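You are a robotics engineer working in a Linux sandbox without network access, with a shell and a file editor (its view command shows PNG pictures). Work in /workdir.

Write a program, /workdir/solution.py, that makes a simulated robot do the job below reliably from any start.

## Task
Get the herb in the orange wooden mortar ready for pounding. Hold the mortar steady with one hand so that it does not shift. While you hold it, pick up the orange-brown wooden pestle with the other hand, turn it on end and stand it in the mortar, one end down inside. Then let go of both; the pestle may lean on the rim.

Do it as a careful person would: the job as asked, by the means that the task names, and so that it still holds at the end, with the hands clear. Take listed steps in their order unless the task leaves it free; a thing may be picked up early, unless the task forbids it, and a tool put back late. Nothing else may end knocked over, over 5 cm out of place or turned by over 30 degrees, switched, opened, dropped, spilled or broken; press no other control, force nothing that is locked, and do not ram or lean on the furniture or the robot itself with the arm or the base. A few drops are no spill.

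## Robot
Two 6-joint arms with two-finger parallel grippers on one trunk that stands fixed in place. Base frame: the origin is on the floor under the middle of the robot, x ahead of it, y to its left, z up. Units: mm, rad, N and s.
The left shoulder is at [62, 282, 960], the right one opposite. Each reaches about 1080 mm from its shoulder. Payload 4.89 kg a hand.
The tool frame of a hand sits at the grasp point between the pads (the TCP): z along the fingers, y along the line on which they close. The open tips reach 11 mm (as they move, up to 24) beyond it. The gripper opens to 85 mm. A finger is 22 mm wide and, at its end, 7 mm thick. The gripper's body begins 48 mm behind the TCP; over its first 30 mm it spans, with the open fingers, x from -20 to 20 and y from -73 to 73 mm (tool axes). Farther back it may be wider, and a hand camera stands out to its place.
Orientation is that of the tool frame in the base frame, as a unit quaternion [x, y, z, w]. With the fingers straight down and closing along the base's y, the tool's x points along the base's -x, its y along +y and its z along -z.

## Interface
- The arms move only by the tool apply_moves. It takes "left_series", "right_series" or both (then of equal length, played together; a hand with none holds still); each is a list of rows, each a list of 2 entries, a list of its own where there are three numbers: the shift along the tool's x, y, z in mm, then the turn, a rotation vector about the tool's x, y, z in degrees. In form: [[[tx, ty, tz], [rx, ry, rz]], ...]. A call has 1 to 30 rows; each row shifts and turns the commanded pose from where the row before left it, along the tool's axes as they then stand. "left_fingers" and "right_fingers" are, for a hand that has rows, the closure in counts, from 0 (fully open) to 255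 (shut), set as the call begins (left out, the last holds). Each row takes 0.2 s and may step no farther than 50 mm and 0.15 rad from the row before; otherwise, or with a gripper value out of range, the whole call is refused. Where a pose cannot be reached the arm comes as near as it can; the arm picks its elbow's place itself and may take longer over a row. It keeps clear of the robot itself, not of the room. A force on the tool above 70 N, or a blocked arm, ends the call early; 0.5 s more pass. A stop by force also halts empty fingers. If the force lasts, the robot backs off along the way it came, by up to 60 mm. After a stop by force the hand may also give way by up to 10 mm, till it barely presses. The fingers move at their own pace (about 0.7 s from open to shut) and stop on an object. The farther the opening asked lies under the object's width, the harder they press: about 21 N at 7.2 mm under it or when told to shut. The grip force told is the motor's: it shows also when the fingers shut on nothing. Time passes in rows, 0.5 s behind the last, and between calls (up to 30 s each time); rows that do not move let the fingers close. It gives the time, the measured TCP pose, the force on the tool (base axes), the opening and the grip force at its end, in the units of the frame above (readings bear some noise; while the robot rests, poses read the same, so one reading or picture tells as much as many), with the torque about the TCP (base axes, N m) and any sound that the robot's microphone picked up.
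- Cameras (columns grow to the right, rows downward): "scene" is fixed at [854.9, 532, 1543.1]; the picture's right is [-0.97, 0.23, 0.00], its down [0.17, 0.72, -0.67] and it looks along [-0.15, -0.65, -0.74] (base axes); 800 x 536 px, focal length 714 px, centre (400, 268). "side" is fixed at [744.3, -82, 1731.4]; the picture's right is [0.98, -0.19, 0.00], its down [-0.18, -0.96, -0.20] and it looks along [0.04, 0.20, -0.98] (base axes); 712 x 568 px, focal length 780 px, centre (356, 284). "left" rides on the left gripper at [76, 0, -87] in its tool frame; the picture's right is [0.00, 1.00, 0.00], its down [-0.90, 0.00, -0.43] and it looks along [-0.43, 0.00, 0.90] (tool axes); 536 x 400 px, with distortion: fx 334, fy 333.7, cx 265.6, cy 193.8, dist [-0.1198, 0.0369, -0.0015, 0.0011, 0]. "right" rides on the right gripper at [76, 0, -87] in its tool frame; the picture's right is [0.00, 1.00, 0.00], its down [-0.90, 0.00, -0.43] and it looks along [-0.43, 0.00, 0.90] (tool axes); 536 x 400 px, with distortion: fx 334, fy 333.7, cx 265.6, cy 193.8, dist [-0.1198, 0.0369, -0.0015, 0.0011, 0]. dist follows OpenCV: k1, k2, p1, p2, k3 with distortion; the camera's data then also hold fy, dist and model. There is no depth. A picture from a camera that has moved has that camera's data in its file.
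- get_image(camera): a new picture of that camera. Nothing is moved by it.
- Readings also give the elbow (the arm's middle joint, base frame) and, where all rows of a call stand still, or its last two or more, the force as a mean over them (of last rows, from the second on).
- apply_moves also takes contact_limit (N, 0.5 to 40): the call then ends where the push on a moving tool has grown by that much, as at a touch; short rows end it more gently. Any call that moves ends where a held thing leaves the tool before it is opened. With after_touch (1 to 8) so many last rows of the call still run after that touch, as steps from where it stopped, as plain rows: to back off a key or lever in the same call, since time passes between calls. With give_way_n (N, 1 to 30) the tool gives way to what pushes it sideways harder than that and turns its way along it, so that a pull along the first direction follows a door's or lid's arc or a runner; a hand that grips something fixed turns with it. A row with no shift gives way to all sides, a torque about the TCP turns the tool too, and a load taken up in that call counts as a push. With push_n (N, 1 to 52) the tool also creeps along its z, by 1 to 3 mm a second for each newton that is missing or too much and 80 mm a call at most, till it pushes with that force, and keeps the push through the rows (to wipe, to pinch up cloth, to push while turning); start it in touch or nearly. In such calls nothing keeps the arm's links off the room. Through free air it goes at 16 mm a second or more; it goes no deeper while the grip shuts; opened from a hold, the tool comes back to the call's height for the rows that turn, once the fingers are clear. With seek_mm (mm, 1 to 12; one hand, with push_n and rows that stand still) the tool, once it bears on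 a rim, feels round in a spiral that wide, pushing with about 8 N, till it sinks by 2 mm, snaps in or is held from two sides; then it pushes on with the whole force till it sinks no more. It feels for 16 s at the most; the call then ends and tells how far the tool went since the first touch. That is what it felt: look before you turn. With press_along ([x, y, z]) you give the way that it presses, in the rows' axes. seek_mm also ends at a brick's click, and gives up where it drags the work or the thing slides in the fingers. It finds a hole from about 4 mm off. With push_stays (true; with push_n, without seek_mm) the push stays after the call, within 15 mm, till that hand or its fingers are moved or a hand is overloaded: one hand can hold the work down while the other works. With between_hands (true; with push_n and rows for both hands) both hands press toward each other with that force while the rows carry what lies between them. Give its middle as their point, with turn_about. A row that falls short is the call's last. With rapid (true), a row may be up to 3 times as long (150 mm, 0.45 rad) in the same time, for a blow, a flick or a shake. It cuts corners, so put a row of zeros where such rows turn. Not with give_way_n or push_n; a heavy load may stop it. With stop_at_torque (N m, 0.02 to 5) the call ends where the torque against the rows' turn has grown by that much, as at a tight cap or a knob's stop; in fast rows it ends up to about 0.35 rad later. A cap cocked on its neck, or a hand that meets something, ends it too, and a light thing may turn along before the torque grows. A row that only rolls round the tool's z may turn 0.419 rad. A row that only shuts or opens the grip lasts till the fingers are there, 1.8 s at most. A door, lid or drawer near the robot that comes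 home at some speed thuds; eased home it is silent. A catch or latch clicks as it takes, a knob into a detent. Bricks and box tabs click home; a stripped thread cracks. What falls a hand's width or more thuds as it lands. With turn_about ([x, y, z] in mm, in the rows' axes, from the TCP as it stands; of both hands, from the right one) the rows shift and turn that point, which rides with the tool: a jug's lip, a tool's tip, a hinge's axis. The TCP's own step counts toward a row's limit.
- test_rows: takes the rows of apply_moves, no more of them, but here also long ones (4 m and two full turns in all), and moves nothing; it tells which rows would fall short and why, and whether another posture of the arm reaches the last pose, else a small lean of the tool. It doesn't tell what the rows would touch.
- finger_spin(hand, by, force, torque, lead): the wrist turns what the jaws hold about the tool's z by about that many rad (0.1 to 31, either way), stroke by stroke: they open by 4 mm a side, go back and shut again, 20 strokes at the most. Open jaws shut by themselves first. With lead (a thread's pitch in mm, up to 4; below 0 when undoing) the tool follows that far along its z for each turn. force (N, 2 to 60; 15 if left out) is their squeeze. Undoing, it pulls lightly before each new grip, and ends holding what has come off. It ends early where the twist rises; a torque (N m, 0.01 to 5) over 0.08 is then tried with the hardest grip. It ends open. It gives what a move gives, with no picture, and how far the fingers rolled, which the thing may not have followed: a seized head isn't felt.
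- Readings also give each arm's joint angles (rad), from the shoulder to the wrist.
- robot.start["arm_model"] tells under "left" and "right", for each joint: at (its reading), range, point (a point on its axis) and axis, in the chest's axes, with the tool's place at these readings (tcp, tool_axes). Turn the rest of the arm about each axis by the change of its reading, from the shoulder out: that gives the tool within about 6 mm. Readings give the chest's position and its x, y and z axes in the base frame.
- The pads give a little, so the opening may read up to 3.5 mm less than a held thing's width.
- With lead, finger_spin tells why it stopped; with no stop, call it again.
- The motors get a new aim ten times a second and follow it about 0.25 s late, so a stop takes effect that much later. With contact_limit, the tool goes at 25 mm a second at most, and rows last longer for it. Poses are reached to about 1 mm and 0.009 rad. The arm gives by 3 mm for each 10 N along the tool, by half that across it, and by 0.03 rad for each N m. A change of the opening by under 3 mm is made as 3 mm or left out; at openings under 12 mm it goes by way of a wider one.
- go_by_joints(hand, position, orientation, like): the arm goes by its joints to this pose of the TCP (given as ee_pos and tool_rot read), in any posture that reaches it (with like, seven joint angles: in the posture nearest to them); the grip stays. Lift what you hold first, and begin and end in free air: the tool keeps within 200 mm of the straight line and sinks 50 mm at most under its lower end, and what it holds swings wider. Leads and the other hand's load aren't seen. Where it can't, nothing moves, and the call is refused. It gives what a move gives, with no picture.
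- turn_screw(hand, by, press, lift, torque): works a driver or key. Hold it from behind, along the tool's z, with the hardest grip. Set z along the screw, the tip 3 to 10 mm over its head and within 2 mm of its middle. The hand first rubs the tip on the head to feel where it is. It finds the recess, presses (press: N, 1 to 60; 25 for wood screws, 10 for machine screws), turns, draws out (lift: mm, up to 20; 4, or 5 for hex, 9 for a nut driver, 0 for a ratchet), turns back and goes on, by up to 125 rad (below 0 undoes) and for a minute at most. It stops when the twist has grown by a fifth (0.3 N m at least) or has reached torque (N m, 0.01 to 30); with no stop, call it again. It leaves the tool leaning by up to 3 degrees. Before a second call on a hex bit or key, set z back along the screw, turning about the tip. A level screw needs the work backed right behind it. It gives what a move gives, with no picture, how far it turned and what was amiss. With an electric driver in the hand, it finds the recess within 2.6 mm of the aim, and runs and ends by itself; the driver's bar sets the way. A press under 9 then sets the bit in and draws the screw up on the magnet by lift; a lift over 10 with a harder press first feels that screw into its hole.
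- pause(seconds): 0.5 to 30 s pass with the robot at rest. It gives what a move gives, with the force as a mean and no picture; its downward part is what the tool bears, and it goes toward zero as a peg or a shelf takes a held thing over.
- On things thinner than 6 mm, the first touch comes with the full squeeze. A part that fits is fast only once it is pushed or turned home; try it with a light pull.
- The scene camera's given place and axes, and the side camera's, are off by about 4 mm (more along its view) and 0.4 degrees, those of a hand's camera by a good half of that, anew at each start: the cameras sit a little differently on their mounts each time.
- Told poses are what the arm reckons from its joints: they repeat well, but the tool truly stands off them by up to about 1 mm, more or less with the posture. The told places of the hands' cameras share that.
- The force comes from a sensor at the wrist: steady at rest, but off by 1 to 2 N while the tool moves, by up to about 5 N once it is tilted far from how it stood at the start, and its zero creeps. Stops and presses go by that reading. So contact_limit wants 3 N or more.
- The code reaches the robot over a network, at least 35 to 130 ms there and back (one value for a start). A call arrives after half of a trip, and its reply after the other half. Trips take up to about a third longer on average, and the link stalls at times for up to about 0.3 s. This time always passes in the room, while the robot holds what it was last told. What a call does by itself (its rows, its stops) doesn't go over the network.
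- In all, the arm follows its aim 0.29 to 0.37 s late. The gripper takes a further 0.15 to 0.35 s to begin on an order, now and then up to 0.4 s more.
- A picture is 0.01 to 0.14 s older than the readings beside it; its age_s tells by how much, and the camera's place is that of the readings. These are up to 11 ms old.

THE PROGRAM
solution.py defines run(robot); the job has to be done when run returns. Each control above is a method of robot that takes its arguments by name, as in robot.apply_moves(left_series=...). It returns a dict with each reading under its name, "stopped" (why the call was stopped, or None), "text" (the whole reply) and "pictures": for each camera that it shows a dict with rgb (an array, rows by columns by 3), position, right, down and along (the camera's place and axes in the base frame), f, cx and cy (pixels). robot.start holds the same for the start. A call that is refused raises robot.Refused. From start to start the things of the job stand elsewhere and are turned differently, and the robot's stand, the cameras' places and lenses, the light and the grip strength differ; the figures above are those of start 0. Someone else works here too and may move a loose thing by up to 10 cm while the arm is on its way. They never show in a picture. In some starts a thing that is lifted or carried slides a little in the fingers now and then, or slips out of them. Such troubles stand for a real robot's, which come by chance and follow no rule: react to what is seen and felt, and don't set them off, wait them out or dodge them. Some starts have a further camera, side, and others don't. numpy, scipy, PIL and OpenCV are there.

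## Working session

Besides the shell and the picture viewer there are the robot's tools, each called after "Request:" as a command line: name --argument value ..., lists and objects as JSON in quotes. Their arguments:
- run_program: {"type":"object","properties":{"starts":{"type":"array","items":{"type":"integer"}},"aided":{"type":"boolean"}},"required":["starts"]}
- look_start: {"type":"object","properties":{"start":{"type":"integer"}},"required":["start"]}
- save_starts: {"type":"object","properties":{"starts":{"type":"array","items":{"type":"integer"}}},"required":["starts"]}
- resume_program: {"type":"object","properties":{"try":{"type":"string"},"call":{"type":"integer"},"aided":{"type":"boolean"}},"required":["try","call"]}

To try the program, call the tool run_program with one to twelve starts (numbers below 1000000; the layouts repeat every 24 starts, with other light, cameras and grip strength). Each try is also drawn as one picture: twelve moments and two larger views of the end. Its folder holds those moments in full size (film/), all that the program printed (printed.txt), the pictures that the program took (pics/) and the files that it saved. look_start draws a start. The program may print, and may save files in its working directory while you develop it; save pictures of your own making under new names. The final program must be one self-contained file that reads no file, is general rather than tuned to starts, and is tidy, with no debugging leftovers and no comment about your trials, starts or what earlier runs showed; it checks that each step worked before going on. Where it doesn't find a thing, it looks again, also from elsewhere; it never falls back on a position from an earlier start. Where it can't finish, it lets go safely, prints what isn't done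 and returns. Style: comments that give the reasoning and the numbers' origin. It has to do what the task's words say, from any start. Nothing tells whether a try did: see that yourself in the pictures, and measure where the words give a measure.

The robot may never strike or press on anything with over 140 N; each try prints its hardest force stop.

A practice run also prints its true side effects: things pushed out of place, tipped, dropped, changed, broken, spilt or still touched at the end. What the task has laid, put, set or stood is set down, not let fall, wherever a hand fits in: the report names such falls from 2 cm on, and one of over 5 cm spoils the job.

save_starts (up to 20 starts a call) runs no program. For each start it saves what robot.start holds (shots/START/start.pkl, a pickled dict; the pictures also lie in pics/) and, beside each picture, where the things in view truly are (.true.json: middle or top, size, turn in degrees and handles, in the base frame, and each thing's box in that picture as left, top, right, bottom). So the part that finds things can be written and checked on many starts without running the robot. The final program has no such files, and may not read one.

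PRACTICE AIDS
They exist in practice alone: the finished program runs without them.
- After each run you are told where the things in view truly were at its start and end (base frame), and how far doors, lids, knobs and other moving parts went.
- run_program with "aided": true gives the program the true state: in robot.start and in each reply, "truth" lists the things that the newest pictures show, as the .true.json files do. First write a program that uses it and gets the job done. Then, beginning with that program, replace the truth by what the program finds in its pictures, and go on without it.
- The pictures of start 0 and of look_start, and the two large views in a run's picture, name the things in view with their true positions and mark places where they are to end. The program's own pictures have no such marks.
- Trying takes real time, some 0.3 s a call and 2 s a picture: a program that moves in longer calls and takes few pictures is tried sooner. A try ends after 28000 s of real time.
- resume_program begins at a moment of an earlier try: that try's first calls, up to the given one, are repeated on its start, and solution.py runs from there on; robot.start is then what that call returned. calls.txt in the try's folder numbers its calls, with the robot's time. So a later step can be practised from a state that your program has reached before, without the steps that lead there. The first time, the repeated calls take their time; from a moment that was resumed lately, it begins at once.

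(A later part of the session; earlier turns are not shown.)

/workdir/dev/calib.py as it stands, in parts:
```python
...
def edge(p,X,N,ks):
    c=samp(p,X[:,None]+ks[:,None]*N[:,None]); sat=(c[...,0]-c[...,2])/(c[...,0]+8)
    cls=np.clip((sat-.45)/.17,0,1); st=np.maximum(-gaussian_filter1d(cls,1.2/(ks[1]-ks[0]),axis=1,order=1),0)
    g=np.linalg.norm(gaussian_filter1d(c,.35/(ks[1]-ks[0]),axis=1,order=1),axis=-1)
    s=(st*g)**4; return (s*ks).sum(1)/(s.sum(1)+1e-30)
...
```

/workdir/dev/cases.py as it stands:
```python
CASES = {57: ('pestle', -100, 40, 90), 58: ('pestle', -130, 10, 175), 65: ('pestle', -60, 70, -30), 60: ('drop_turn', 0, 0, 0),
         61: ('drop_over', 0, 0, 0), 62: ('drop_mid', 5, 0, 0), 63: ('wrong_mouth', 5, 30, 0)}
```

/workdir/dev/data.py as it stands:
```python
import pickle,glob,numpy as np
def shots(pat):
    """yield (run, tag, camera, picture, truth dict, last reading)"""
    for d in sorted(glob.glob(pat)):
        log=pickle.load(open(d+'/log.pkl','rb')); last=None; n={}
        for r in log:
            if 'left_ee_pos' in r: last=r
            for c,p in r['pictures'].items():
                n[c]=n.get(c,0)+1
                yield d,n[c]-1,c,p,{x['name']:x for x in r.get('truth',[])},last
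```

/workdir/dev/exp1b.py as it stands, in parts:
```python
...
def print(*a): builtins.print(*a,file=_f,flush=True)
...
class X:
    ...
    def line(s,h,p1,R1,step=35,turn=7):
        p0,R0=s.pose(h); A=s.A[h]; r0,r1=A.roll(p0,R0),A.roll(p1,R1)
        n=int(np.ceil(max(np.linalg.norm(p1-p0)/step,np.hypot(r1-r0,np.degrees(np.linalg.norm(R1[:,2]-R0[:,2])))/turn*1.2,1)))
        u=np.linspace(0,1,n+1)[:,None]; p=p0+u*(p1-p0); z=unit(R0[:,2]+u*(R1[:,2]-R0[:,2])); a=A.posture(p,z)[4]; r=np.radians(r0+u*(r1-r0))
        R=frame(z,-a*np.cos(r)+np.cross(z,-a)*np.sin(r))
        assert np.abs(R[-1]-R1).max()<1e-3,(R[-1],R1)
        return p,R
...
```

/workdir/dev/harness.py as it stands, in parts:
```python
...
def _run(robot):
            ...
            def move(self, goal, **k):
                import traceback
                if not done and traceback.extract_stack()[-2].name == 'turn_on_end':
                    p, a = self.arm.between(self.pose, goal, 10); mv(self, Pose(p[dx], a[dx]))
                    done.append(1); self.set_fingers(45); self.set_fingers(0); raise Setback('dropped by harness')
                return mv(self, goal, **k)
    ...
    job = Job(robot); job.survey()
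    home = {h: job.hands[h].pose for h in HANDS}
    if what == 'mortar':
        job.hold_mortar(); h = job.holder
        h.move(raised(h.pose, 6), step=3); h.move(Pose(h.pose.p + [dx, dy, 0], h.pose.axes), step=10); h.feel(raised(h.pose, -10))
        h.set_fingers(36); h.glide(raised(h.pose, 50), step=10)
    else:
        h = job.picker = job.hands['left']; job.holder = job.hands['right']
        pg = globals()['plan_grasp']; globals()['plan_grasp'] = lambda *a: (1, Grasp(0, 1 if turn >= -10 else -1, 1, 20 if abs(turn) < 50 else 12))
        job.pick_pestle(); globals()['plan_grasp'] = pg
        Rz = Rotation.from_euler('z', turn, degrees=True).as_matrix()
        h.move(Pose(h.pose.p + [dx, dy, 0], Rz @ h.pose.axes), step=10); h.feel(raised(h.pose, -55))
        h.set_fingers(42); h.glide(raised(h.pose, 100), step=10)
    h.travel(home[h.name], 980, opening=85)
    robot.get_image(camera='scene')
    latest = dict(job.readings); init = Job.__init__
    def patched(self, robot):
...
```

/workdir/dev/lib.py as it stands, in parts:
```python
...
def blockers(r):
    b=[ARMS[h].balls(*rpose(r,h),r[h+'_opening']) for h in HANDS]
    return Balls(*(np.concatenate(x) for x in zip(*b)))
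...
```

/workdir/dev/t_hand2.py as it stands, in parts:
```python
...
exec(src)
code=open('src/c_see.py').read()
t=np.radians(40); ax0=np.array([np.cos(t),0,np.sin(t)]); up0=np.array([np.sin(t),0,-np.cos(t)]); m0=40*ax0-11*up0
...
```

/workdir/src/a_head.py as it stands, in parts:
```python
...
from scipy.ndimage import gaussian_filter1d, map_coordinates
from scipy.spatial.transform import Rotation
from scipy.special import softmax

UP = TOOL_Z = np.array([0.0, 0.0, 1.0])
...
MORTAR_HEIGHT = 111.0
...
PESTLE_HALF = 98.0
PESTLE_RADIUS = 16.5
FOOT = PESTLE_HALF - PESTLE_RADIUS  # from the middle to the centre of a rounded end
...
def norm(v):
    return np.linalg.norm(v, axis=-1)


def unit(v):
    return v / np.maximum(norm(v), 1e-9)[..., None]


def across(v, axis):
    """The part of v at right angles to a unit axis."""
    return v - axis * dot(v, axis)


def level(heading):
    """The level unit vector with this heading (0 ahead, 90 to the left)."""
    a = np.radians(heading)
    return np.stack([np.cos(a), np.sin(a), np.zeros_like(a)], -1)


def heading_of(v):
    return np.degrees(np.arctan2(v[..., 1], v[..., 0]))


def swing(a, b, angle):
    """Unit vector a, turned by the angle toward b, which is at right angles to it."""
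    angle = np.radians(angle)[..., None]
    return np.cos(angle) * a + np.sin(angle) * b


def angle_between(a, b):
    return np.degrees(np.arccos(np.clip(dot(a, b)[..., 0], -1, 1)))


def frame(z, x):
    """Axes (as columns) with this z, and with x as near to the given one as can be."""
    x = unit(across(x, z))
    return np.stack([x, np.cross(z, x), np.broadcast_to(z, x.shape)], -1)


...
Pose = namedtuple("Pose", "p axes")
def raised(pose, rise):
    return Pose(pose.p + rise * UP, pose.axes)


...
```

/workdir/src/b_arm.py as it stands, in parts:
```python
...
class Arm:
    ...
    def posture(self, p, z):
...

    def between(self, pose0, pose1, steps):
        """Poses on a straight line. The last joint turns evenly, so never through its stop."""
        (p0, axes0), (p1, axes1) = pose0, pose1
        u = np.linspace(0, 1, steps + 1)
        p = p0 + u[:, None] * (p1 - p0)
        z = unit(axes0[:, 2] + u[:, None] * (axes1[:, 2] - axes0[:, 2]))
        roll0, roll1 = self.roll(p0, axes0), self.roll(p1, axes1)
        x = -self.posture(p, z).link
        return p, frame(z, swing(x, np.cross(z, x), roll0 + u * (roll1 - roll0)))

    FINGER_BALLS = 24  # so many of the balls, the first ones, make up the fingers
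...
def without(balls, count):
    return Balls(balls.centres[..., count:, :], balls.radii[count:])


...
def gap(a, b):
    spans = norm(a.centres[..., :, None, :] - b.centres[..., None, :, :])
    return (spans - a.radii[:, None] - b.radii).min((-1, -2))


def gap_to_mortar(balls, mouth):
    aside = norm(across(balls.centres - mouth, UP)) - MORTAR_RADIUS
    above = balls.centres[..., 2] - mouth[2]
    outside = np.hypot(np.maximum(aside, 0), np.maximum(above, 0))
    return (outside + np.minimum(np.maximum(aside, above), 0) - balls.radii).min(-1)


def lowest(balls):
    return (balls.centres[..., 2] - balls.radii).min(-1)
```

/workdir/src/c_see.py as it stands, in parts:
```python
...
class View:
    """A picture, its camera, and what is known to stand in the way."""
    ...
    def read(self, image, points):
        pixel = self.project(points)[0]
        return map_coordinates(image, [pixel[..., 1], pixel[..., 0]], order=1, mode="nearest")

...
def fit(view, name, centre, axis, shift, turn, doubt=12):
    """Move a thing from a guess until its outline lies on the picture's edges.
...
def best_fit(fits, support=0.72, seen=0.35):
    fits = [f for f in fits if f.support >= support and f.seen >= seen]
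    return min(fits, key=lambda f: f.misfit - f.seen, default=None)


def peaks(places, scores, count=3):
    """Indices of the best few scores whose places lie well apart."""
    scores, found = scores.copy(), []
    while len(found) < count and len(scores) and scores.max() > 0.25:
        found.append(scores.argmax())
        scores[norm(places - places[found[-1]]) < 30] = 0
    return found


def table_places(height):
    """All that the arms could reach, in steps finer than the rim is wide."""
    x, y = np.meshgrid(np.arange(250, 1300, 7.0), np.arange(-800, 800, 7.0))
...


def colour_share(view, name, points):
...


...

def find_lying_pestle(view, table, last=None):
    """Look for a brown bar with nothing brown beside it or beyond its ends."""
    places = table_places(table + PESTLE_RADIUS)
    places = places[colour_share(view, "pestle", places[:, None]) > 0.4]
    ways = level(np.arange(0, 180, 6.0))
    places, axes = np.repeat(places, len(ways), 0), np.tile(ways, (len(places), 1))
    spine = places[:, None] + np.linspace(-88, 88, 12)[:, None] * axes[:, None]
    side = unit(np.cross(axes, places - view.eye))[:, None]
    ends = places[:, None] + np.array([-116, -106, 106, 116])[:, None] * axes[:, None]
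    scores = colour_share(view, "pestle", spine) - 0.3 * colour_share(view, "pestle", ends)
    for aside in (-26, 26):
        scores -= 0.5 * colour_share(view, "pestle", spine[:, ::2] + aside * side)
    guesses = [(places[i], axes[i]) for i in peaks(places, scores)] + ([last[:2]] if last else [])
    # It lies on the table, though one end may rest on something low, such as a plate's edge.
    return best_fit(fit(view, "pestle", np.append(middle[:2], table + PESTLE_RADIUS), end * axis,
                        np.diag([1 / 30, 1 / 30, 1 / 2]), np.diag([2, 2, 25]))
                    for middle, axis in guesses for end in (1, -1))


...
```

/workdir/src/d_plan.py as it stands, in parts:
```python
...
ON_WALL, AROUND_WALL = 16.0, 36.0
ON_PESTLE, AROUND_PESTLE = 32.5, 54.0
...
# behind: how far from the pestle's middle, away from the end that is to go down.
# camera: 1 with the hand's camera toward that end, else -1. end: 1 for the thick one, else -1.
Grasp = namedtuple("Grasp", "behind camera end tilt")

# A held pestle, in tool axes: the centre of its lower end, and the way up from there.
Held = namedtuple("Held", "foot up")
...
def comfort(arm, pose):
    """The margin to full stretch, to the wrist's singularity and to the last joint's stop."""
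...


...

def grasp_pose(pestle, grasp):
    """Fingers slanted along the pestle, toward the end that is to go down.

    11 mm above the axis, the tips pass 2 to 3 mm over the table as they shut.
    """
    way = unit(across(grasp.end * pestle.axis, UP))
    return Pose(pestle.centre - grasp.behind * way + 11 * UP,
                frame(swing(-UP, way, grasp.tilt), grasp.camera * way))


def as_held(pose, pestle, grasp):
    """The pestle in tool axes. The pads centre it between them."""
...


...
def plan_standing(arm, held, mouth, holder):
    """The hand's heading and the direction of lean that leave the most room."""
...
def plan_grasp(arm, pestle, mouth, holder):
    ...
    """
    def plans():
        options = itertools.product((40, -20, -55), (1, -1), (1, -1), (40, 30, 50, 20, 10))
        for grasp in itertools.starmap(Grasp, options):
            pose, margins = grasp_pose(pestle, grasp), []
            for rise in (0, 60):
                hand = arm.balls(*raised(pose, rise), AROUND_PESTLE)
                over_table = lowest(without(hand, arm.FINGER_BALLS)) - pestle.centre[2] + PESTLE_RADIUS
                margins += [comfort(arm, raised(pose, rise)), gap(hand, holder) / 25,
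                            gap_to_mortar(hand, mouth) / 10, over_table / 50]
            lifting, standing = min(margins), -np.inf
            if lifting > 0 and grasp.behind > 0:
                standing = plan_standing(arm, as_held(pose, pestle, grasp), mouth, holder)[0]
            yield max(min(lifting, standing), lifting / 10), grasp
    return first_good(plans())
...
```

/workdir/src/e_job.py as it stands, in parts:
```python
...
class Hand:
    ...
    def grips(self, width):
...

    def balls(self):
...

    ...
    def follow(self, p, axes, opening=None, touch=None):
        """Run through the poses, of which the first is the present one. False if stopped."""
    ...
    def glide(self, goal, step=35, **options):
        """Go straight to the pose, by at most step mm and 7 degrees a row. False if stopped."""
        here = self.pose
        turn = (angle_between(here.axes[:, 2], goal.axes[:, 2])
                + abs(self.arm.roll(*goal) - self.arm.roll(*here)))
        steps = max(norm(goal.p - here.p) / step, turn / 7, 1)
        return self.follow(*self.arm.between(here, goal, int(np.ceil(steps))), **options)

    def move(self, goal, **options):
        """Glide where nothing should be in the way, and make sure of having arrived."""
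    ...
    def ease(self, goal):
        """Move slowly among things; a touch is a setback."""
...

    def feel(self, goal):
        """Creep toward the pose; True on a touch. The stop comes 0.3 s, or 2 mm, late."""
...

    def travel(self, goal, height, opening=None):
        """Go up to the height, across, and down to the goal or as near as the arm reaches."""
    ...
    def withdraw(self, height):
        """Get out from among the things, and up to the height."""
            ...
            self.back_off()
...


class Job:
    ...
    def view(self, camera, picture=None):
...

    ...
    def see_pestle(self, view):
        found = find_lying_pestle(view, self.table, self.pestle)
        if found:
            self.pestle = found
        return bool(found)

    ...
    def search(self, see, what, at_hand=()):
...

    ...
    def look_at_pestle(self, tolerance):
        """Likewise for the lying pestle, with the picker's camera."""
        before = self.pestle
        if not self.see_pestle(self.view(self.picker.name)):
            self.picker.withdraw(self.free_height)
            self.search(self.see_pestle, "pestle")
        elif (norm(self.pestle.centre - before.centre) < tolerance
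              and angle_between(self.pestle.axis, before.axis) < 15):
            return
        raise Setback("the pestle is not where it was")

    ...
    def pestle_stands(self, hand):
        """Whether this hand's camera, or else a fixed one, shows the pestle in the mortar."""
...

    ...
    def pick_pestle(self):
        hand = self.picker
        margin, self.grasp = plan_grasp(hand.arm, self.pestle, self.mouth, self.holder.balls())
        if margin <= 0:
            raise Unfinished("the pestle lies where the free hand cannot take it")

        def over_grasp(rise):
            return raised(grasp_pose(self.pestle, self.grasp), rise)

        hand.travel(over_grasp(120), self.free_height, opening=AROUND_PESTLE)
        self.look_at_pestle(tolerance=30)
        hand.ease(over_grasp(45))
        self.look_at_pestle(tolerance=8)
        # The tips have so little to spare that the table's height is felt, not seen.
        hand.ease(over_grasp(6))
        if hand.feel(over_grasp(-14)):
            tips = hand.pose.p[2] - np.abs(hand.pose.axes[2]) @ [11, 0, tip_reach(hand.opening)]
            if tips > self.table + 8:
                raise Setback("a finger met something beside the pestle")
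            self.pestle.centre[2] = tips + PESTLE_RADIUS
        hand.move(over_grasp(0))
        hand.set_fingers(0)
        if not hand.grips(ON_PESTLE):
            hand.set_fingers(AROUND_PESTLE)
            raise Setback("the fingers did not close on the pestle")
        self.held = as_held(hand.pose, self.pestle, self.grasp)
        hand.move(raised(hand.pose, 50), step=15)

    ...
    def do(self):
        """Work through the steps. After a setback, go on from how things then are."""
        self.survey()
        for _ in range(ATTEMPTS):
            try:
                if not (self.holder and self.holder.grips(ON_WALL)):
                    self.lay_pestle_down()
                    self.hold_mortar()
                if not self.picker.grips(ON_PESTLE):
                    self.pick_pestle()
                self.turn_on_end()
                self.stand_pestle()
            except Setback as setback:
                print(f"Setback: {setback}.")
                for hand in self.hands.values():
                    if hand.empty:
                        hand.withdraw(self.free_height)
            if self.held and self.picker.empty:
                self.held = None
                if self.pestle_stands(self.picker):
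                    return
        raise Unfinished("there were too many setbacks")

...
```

```bash
cd /workdir; cp -r src dev/src_v2
python - <<'EOF'
import re
def sub(path, old, new, n=1):
    s = open(path).read()
    assert s.count(old) == n, (path, old, s.count(old))
    open(path, 'w').write(s.replace(old, new))

sub('src/a_head.py', "from scipy.spatial.transform import Rotation\n", "from scipy.spatial.transform import Rotation, Slerp\n")

sub('src/b_arm.py', '''    def between(self, pose0, pose1, steps):
        """Poses on a straight line. The last joint turns evenly, so never through its stop."""
        (p0, axes0), (p1, axes1) = pose0, pose1
        u = np.linspace(0, 1, steps + 1)
        p = p0 + u[:, None] * (p1 - p0)
        z = unit(axes0[:, 2] + u[:, None] * (axes1[:, 2] - axes0[:, 2]))
        roll0, roll1 = self.roll(p0, axes0), self.roll(p1, axes1)
        x = -self.posture(p, z).link
        return p, frame(z, swing(x, np.cross(z, x), roll0 + u * (roll1 - roll0)))
''', '''    def between(self, pose0, pose1, step):
        """Poses on a straight line, at most step mm and 7 degrees apart (a row may have 8.6).

        The last joint turns evenly from the one angle to the other, so never through its stop.
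        """
        (p0, axes0), (p1, axes1) = pose0, pose1
        u = np.linspace(0, 1, 101)
        z = unit(axes0[:, 2] + u[:, None] * (axes1[:, 2] - axes0[:, 2]))
        x = -self.posture(p0 + u[:, None] * (p1 - p0), z).link
        roll = np.interp(u, (0, 1), (self.roll(p0, axes0), self.roll(p1, axes1)))
        turns = Rotation.from_matrix(frame(z, swing(x, np.cross(z, x), roll)))
        angles = np.degrees((turns[:-1].inv() * turns[1:]).magnitude())
        rows = np.append(0, np.cumsum(np.maximum(angles / 7, norm(p1 - p0) * u[1] / step) + 1e-6))
        at = np.interp(np.linspace(0, rows[-1], int(rows[-1]) + 2), rows, u)
        return p0 + at[:, None] * (p1 - p0), Slerp(u, turns)(at).as_matrix()
''')

sub('src/e_job.py', '''        """Go straight to the pose, by at most step mm and 7 degrees a row. False if stopped."""
        here = self.pose
        turn = (angle_between(here.axes[:, 2], goal.axes[:, 2])
                + abs(self.arm.roll(*goal) - self.arm.roll(*here)))
        steps = max(norm(goal.p - here.p) / step, turn / 7, 1)
        return self.follow(*self.arm.between(here, goal, int(np.ceil(steps))), **options)
''', '''        """Go straight to the pose, by at most step mm a row. False if stopped."""
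        return self.follow(*self.arm.between(self.pose, goal, step), **options)
''')

# upright pestle
sub('src/c_see.py', '''def find_lying_pestle(view, table, last=None):
    """Look for a brown bar with nothing brown beside it or beyond its ends."""
    places = table_places(table + PESTLE_RADIUS)
    places = places[colour_share(view, "pestle", places[:, None]) > 0.4]
    ways = level(np.arange(0, 180, 6.0))
    places, axes = np.repeat(places, len(ways), 0), np.tile(ways, (len(places), 1))
    spine''', '''def on_end(axis):
    return abs(axis[2]) > 0.7


def fit_loose_pestle(view, table, middle, axis):
    """On the table it is free to shift and to turn about the vertical, and little else.

    The little is for an end that rests on something low, such as a plate's edge.
    """
    height = table + (PESTLE_HALF if on_end(axis) else PESTLE_RADIUS)
    yaw = np.cross(UP, axis)
    return fit(view, "pestle", np.append(middle[:2], height), axis,
               np.diag([1 / 30, 1 / 30, 1 / 2]), 25 * np.eye(3) - 23 * np.outer(yaw, yaw))


def find_loose_pestle(view, table, last=None):
    """Look for a brown bar with nothing brown beside it or beyond its ends.

    It lies, unless it has been dropped and has landed on end.
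    """
    places = table_places(table + PESTLE_RADIUS)
    places = places[colour_share(view, "pestle", places[:, None]) > 0.4]
    ways = np.vstack([level(np.arange(0, 180, 6.0)), UP])
    axes = np.tile(ways, (len(places), 1))
    places = np.repeat(places, len(ways), 0) + FOOT * axes * UP
    spine''')
sub('src/c_see.py', '''    # It lies on the table, though one end may rest on something low, such as a plate's edge.
    return best_fit(fit(view, "pestle", np.append(middle[:2], table + PESTLE_RADIUS), end * axis,
                        np.diag([1 / 30, 1 / 30, 1 / 2]), np.diag([2, 2, 25]))
                    for middle, axis in guesses for end in (1, -1))
''', '''    return best_fit(fit_loose_pestle(view, table, middle, end * axis)
                    for middle, axis in guesses for end in (1, -1))
''')
sub('src/c_see.py', "def peaks(places, scores, count=3):", "def peaks(places, scores, count=4):")

sub('src/d_plan.py', '''# camera: 1 with the hand's camera toward that end, else -1. end: 1 for the thick one, else -1.
Grasp = namedtuple("Grasp", "behind camera end tilt")
''', '''# camera: 1 with the hand's camera toward that end, else -1. end: 1 for the thick one, else -1.
# side: the way from the pestle to where the hand comes from. tilt: the fingers' slant from it.
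Grasp = namedtuple("Grasp", "behind camera end side tilt")
''')
sub('src/d_plan.py', '''def grasp_pose(pestle, grasp):
    """Fingers slanted along the pestle, toward the end that is to go down.

    11 mm above the axis, the tips pass 2 to 3 mm over the table as they shut.
    """
    way = unit(across(grasp.end * pestle.axis, UP))
    return Pose(pestle.centre - grasp.behind * way + 11 * UP,
                frame(swing(-UP, way, grasp.tilt), grasp.camera * way))
''', '''def grasp_pose(pestle, grasp, short=0.0):
    """Fingers slanted along the pestle, toward the end that is to go down; or so far short of that.

    With the TCP 11 mm off the axis, the tips pass 2 to 3 mm over the table as they shut.
    """
    way = unit(across(grasp.end * pestle.axis, grasp.side))
    return Pose(pestle.centre - grasp.behind * way + (11 + short) * grasp.side,
                frame(swing(-grasp.side, way, grasp.tilt), grasp.camera * way))
''')
sub('src/d_plan.py', '''    def plans():
        options = itertools.product((40, -20, -55), (1, -1), (1, -1), (40, 30, 50, 20, 10))
        for grasp in itertools.starmap(Grasp, options):
            pose, margins = grasp_pose(pestle, grasp), []
            for rise in (0, 60):
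                hand = arm.balls(*raised(pose, rise), AROUND_PESTLE)
                over_table = lowest(without(hand, arm.FINGER_BALLS)) - pestle.centre[2] + PESTLE_RADIUS
                margins += [comfort(arm, raised(pose, rise)), gap(hand, holder) / 25,
                            gap_to_mortar(hand, mouth) / 10, over_table / 50]
            lifting, standing = min(margins), -np.inf
            if lifting > 0 and grasp.behind > 0:
                standing = plan_standing(arm, as_held(pose, pestle, grasp), mouth, holder)[0]
''', '''    ends, sides = (1, -1), [UP]
    if on_end(pestle.axis):
        ends = [-np.sign(pestle.axis[2])]
        sides = level(heading_of(arm.shoulder - pestle.centre) + np.array([0, 30, -30]))

    def plans():
        options = itertools.product((40, -20, -55), (1, -1), ends, sides, (40, 30, 50, 20, 10))
        for grasp in itertools.starmap(Grasp, options):
            margins = []
            for short in (60, 0):
                pose = grasp_pose(pestle, grasp, short)
                hand = arm.balls(*pose, AROUND_PESTLE)
                over_table = lowest(without(hand, arm.FINGER_BALLS)) - (mouth[2] - MORTAR_HEIGHT)
                margins += [comfort(arm, pose), gap(hand, holder) / 25,
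                            gap_to_mortar(hand, mouth) / 10, over_table / 50]
            lifting, standing = min(margins), -np.inf
            if lifting > 0 and grasp.behind > 0:
                standing = plan_standing(arm, as_held(pose, pestle, grasp), mouth, holder)[0]
''')
sub('src/e_job.py', "find_lying_pestle(view", "find_loose_pestle(view")
sub('src/e_job.py', '"""Likewise for the lying pestle, with', '"""Likewise for the pestle on the table, with')
sub('src/e_job.py', '''        def over_grasp(rise):
            return raised(grasp_pose(self.pestle, self.grasp), rise)

        hand.travel(over_grasp(120), self.free_height, opening=AROUND_PESTLE)
        self.look_at_pestle(tolerance=30)
        hand.ease(over_grasp(45))
        self.look_at_pestle(tolerance=8)
        # The tips have so little to spare that the table's height is felt, not seen.
        hand.ease(over_grasp(6))
        if hand.feel(over_grasp(-14)):
''', '''        def short_by(distance):
            return grasp_pose(self.pestle, self.grasp, distance)

        hand.travel(short_by(120), self.free_height, opening=AROUND_PESTLE)
        self.look_at_pestle(tolerance=30)
        hand.ease(short_by(45))
        self.look_at_pestle(tolerance=8)
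        hand.ease(short_by(6))
        # The tips have so little to spare that the table's height is felt, not seen.
        if not on_end(self.pestle.axis) and hand.feel(short_by(-14)):
''')
sub('src/e_job.py', "hand.move(over_grasp(0))", "hand.move(short_by(0))")
sub('src/e_job.py', '''            try:
                if not (self.holder and self.holder.grips(ON_WALL)):
''', '''            try:
                if self.held and self.picker.empty:  # the pestle has been let go, or has slipped
                    if self.pestle_stands(self.picker):
                        return
                    self.search(self.see_pestle, "pestle", [self.view(self.picker.name)])
                    self.held = None
                if not (self.holder and self.holder.grips(ON_WALL)):
''')
sub('src/e_job.py', '''                        hand.withdraw(self.free_height)
            if self.held and self.picker.empty:
                self.held = None
                if self.pestle_stands(self.picker):
                    return
''', '''                        hand.withdraw(self.free_height)
''')
EOF
sed -i 's/find_lying_pestle/find_loose_pestle/g' dev/*.py
cat dev/t_start.py; cat dev/lib.py; cat dev/build.sh; cat dev/sum.py
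```

```text
exec(open('dev/lib.py').read())
R={}
t0=time.time()
for s in sorted(int(x.split('/')[1]) for x in glob.glob('shots/*')):
    d=pickle.load(open(f'shots/{s}/start.pkl','rb'))
    T={x['name']:x for x in json.load(open(f'shots/{s}/pics/000_scene.true.json'))['things']}
    M=np.array([*T['wooden mortar']['centre'][:2],861]);P=np.array(T['wooden pestle']['centre']); a=level(T['wooden pestle']['yaw'])
    for c,p in d['pictures'].items():
        v=View(p,blockers(d)); m=find_mortar(v,750.)
        v.mouth=m.centre if m else None
        q=find_loose_pestle(v,750.)
        for n,f,t in(('m',m,M),('p',q,P)):
            R.setdefault((c,n),[])
            if f: 
                R[c,n].append([*(f.centre-t),norm(f.centre-t),f.support*100,f.seen*100,f.misfit*100,angle_between(f.axis,a if n=='p' else UP)])
                if norm(f.centre-t)>25: print('BAD',s,c,n,f.centre-t,f[2:])
            elif c in('scene','side'): print('miss',s,c,n)
for k,v in R.items():
    v=np.array(v); print(k,len(v))
    if len(v): print('   mean',v.mean(0),'sd',v.std(0),'\n   min',v.min(0),'max',v.max(0),'flipped',(v[:,-1]>90).sum())
print(time.time()-t0)
import sys,glob; sys.path.insert(0,'dev')
for _f in sorted(glob.glob('src/[a-e]_*.py')): exec(compile(open(_f).read(),_f,'exec'))
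from data import *
import json,time
np.set_printoptions(precision=1,suppress=True,linewidth=220)
START=pickle.load(open('shots/0/start.pkl','rb')); ARMS={h:Arm(START,h) for h in HANDS}
def rpose(r,h): return np.array(r[h+'_ee_pos']),Rotation.from_quat(r[h+'_tool_rot']).as_matrix()
def blockers(r):
    b=[ARMS[h].balls(*rpose(r,h),r[h+'_opening']) for h in HANDS]
    return Balls(*(np.concatenate(x) for x in zip(*b)))
def draw(view,fits,k=1.5):
    im=cv2.resize(np.clip(view.rgb[...,::-1],0,255).astype(np.uint8),None,fx=k,fy=k)
    for name,f in fits:
        if f is None: continue
        X,N=OUTLINES[name](f.centre,f.axis,view.eye); v=view.sees(name,X); u=view.project(X)[0]
        for q,ok in zip(u,v): cv2.circle(im,tuple(np.int32((q+.5)*k)),1,(0,255,0) if ok else (255,0,255),-1)
    return im
#!/bin/bash
cd /workdir
if [ "$1" = dev ]; then cat src/[a-e]_*.py dev/trace.py $2 > solution.py; else cat src/[a-e]_*.py > solution.py; fi
python -c "import ast;ast.parse(open('solution.py').read())" && wc -l solution.py
import sys,glob,re,ast,numpy as np
for d in sorted(glob.glob(sys.argv[1]),key=lambda d:int(d.split('start')[1])):
    L=open(d+'/out.txt').read().splitlines()
    print(d[5:],[re.sub(r'Setback: |; the commanded.*|The pestle.s end is seen |; the hand allows for it.|: the pestle stands.*|the left hand was |\(left hand\): ','',l[3:]) for l in L if l.startswith('>>')])
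    im=[ast.literal_eval(l[l.index('['):]) for l in L if 'get_image' in l]
    im=[{x[0]:np.array(x[1]) for x in i} for i in im]; im=[i for i in im if len(i)==2]
    if im:
        m0=im[0]['wooden mortar']
        print('     mortar',im[-1]['wooden mortar']-m0,'pestle',*[np.append((i['wooden pestle']-i['wooden mortar'])[:2],i['wooden pestle'][2]) for i in im[-3:]])
```

```bash
cd /workdir; timeout 560 python dev/t_start.py
```

```text
BAD 22 side p [-88.7 -19.4  82. ] (np.float64(1.0), np.float64(1.0), np.float64(0.10102257455568614))
BAD 23 side p [-73.8 -22.1  82. ] (np.float64(1.0), np.float64(1.0), np.float64(0.019021306297891106))
('scene', 'm') 40
   mean [-0.7 -1.6  2.6  8.5 98.8 98.8 25.7  0. ] sd [4.8 4.8 5.6 3.7 2.5 2.5 7.5 0. ] 
   min [-18.5 -10.6 -13.2   1.8  88.2  88.2  14.8   0. ] max [  6.8   6.7  15.   23.  100.  100.   48.5   0. ] flipped 0
('scene', 'p') 40
   mean [-1.3 -0.2 -0.2  7.1 98.8 98.1 16.8  2.2] sd [5.6 5.8 0.4 4.1 2.  3.5 4.9 1.3] 
   min [-19.3  -9.   -1.1   1.4  90.7  83.6  10.5   0.4] max [  9.2  13.    0.7  19.5 100.  100.   38.2   5.6] flipped 0
('right', 'm') 9
   mean [-2.  -2.4 -0.4  5.4 94.8 64.2 32.8  0. ] sd [ 3.   1.5  3.8  2.7  7.3 23.1 12.2  0. ] 
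   min [-6.4 -5.1 -5.   2.3 76.9 35.1 19.9  0. ] max [  3.2  -0.5   8.8  11.3 100.  100.   63.2   0. ] flipped 0
('right', 'p') 4
   mean [-2.5 -4.1  0.   5.3 94.5 58.2 31.5  1.3] sd [ 2.5  0.4  0.2  1.4  4.4 14.2  8.2  0.6] 
   min [-6.7 -4.6 -0.2  4.3 88.4 37.3 17.7  0.4] max [ -0.3  -3.6   0.3   7.6 100.   77.3  39.5   2.1] flipped 0
('left', 'm') 1
   mean [ -4.8   5.4   1.7   7.4 100.   45.3   9.8   0. ] sd [0. 0. 0. 0. 0. 0. 0. 0.] 
   min [ -4.8   5.4   1.7   7.4 100.   45.3   9.8   0. ] max [ -4.8   5.4   1.7   7.4 100.   45.3   9.8   0. ] flipped 0
('left', 'p') 30
   mean [ 1.  -1.  -0.1  4.2 96.4 77.5 26.5  1.1] sd [ 3.6  2.5  0.3  2.1  6.4 23.3 13.3  0.8] 
   min [-7.3 -5.7 -0.7  1.1 73.8 35.4 14.7  0.1] max [  6.8   3.1   0.7   8.1 100.  100.   71.7   3. ] flipped 0
('side', 'm') 40
   mean [-0.2 -0.4  1.5  4.7 99.7 99.7 18.4  0. ] sd [2.8 2.2 3.1 1.8 0.8 0.8 4.4 0. ] 
   min [-5.  -4.6 -4.9  1.2 95.8 95.8 11.6  0. ] max [  7.    4.3   8.1   9.3 100.  100.   31.2   0. ] flipped 0
('side', 'p') 40
   mean [-4.5 -1.8  4.   9.4 99.8 99.5 13.6  5.6] sd [17.9  5.  17.9 24.8  0.4  1.5  2.8 18.6] 
   min [-88.7 -22.1  -0.7   0.8  98.6  92.1   1.9   0.1] max [  7.1   4.8  82.  122.3 100.  100.   20.1  91.1] flipped 1
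38.90979886054993
```

```bash
cd /workdir
python - <<'EOF'
def sub(path, old, new, n=1):
    s = open(path).read()
    assert s.count(old) == n, (path, old, s.count(old))
    open(path, 'w').write(s.replace(old, new))
sub('src/c_see.py', '''    return best_fit(fit_loose_pestle(view, table, middle, end * axis)
                    for middle, axis in guesses for end in (1, -1))
''', '''    # Seen nearly end on, the outline is a small disc, which any rounded end would match.
    return best_fit(fit_loose_pestle(view, table, middle, end * axis)
                    for middle, axis in guesses for end in (1, -1)
                    if 25 < angle_between(axis, unit(middle - view.eye)) < 155)
''')
EOF
timeout 560 python dev/t_start.py | grep -A2 "BAD\|miss\|'p')"
cat > dev/t_up.py <<'EOF'
exec(open('dev/lib.py').read())
log=pickle.load(open('runs/015_start60/log.pkl','rb'))
last=None
for i,r in enumerate(log):
    if 'left_ee_pos' in r: last=r
    if i>=25 and r.get('pictures'):
        for c,p in r['pictures'].items():
            v=View(p,blockers(last),np.array([896,-74,861.]))
            f=find_loose_pestle(v,750.)
            print(i,c,f and [np.round(x,2) for x in f],[(x['centre'],x['tilt']) for x in r.get('truth',[]) if x['name']=='wooden pestle'])
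EOF
python dev/t_up.py
```

```text
('scene', 'p') 40
   mean [-1.3 -0.2 -0.2  7.1 98.8 98.1 16.8  2.2] sd [5.6 5.8 0.4 4.1 2.  3.5 4.9 1.3] 
   min [-19.3  -9.   -1.1   1.4  90.7  83.6  10.5   0.4] max [  9.2  13.    0.7  19.5 100.  100.   38.2   5.6] flipped 0
--
('right', 'p') 4
   mean [-2.5 -4.1  0.   5.3 94.5 58.2 31.5  1.3] sd [ 2.5  0.4  0.2  1.4  4.4 14.2  8.2  0.6] 
   min [-6.7 -4.6 -0.2  4.3 88.4 37.3 17.7  0.4] max [ -0.3  -3.6   0.3   7.6 100.   77.3  39.5   2.1] flipped 0
--
('left', 'p') 30
   mean [ 1.  -1.  -0.1  4.2 96.4 77.5 26.5  1.1] sd [ 3.6  2.5  0.3  2.1  6.4 23.3 13.3  0.8] 
   min [-7.3 -5.7 -0.7  1.1 73.8 35.4 14.7  0.1] max [  6.8   3.1   0.7   8.1 100.  100.   71.7   3. ] flipped 0
--
('side', 'p') 40
   mean [-0.4 -0.9 -0.1  3.7 99.8 99.5 13.9  1.3] sd [3.  2.5 0.3 1.6 0.4 1.5 2.  0.7] 
   min [-6.4 -5.5 -0.7  0.8 98.6 92.1 10.   0.1] max [  7.1   4.8   0.3   7.4 100.  100.   20.1   3. ] flipped 0
25 left None [([909.0, 102.0, 847.0], 90)]
26 scene None [([909.0, 102.0, 847.0], 90)]
27 side None [([909.0, 102.0, 847.0], 90)]
36 left None [([912.0, 104.0, 847.0], 91)]
39 scene [array([905.7, 105. , 847.8]), array([ 0., -0., -1.]), np.float64(0.96), np.float64(0.96), np.float64(0.37)] [([909.0, 102.0, 847.0], 90)]
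```

```bash
cd /workdir
python - <<'EOF'
s=open('dev/harness.py').read()
s=s.replace("Grasp(0, 1 if turn >= -10 else -1, 1, 20 if","Grasp(0, 1 if turn >= -10 else -1, 1, UP, 20 if")
s=s.replace("mv(self, Pose(p[dx], a[dx]))","mv(self, Pose(p[dx * len(p) // 10], a[dx * len(p) // 10]))")
open('dev/harness.py','w').write(s)
open('dev/cases.py','w').write("""CASES = {58: ('pestle', -130, 10, 175), 60: ('drop_turn', 0, 0, 0), 68: ('drop_turn', 0, 0, 0), 69: ('drop_turn', 0, 0, 0),
         70: ('drop_mid', 2, 0, 0), 71: ('drop_mid', 8, 0, 0), 72: ('drop_mid', 0, 0, 0), 73: ('drop_mid', 5, 0, 0)}
""")
EOF
cat dev/cases.py dev/harness.py > dev/h_all.py; dev/build.sh dev dev/h_all.py
```

```text
1145 solution.py
```

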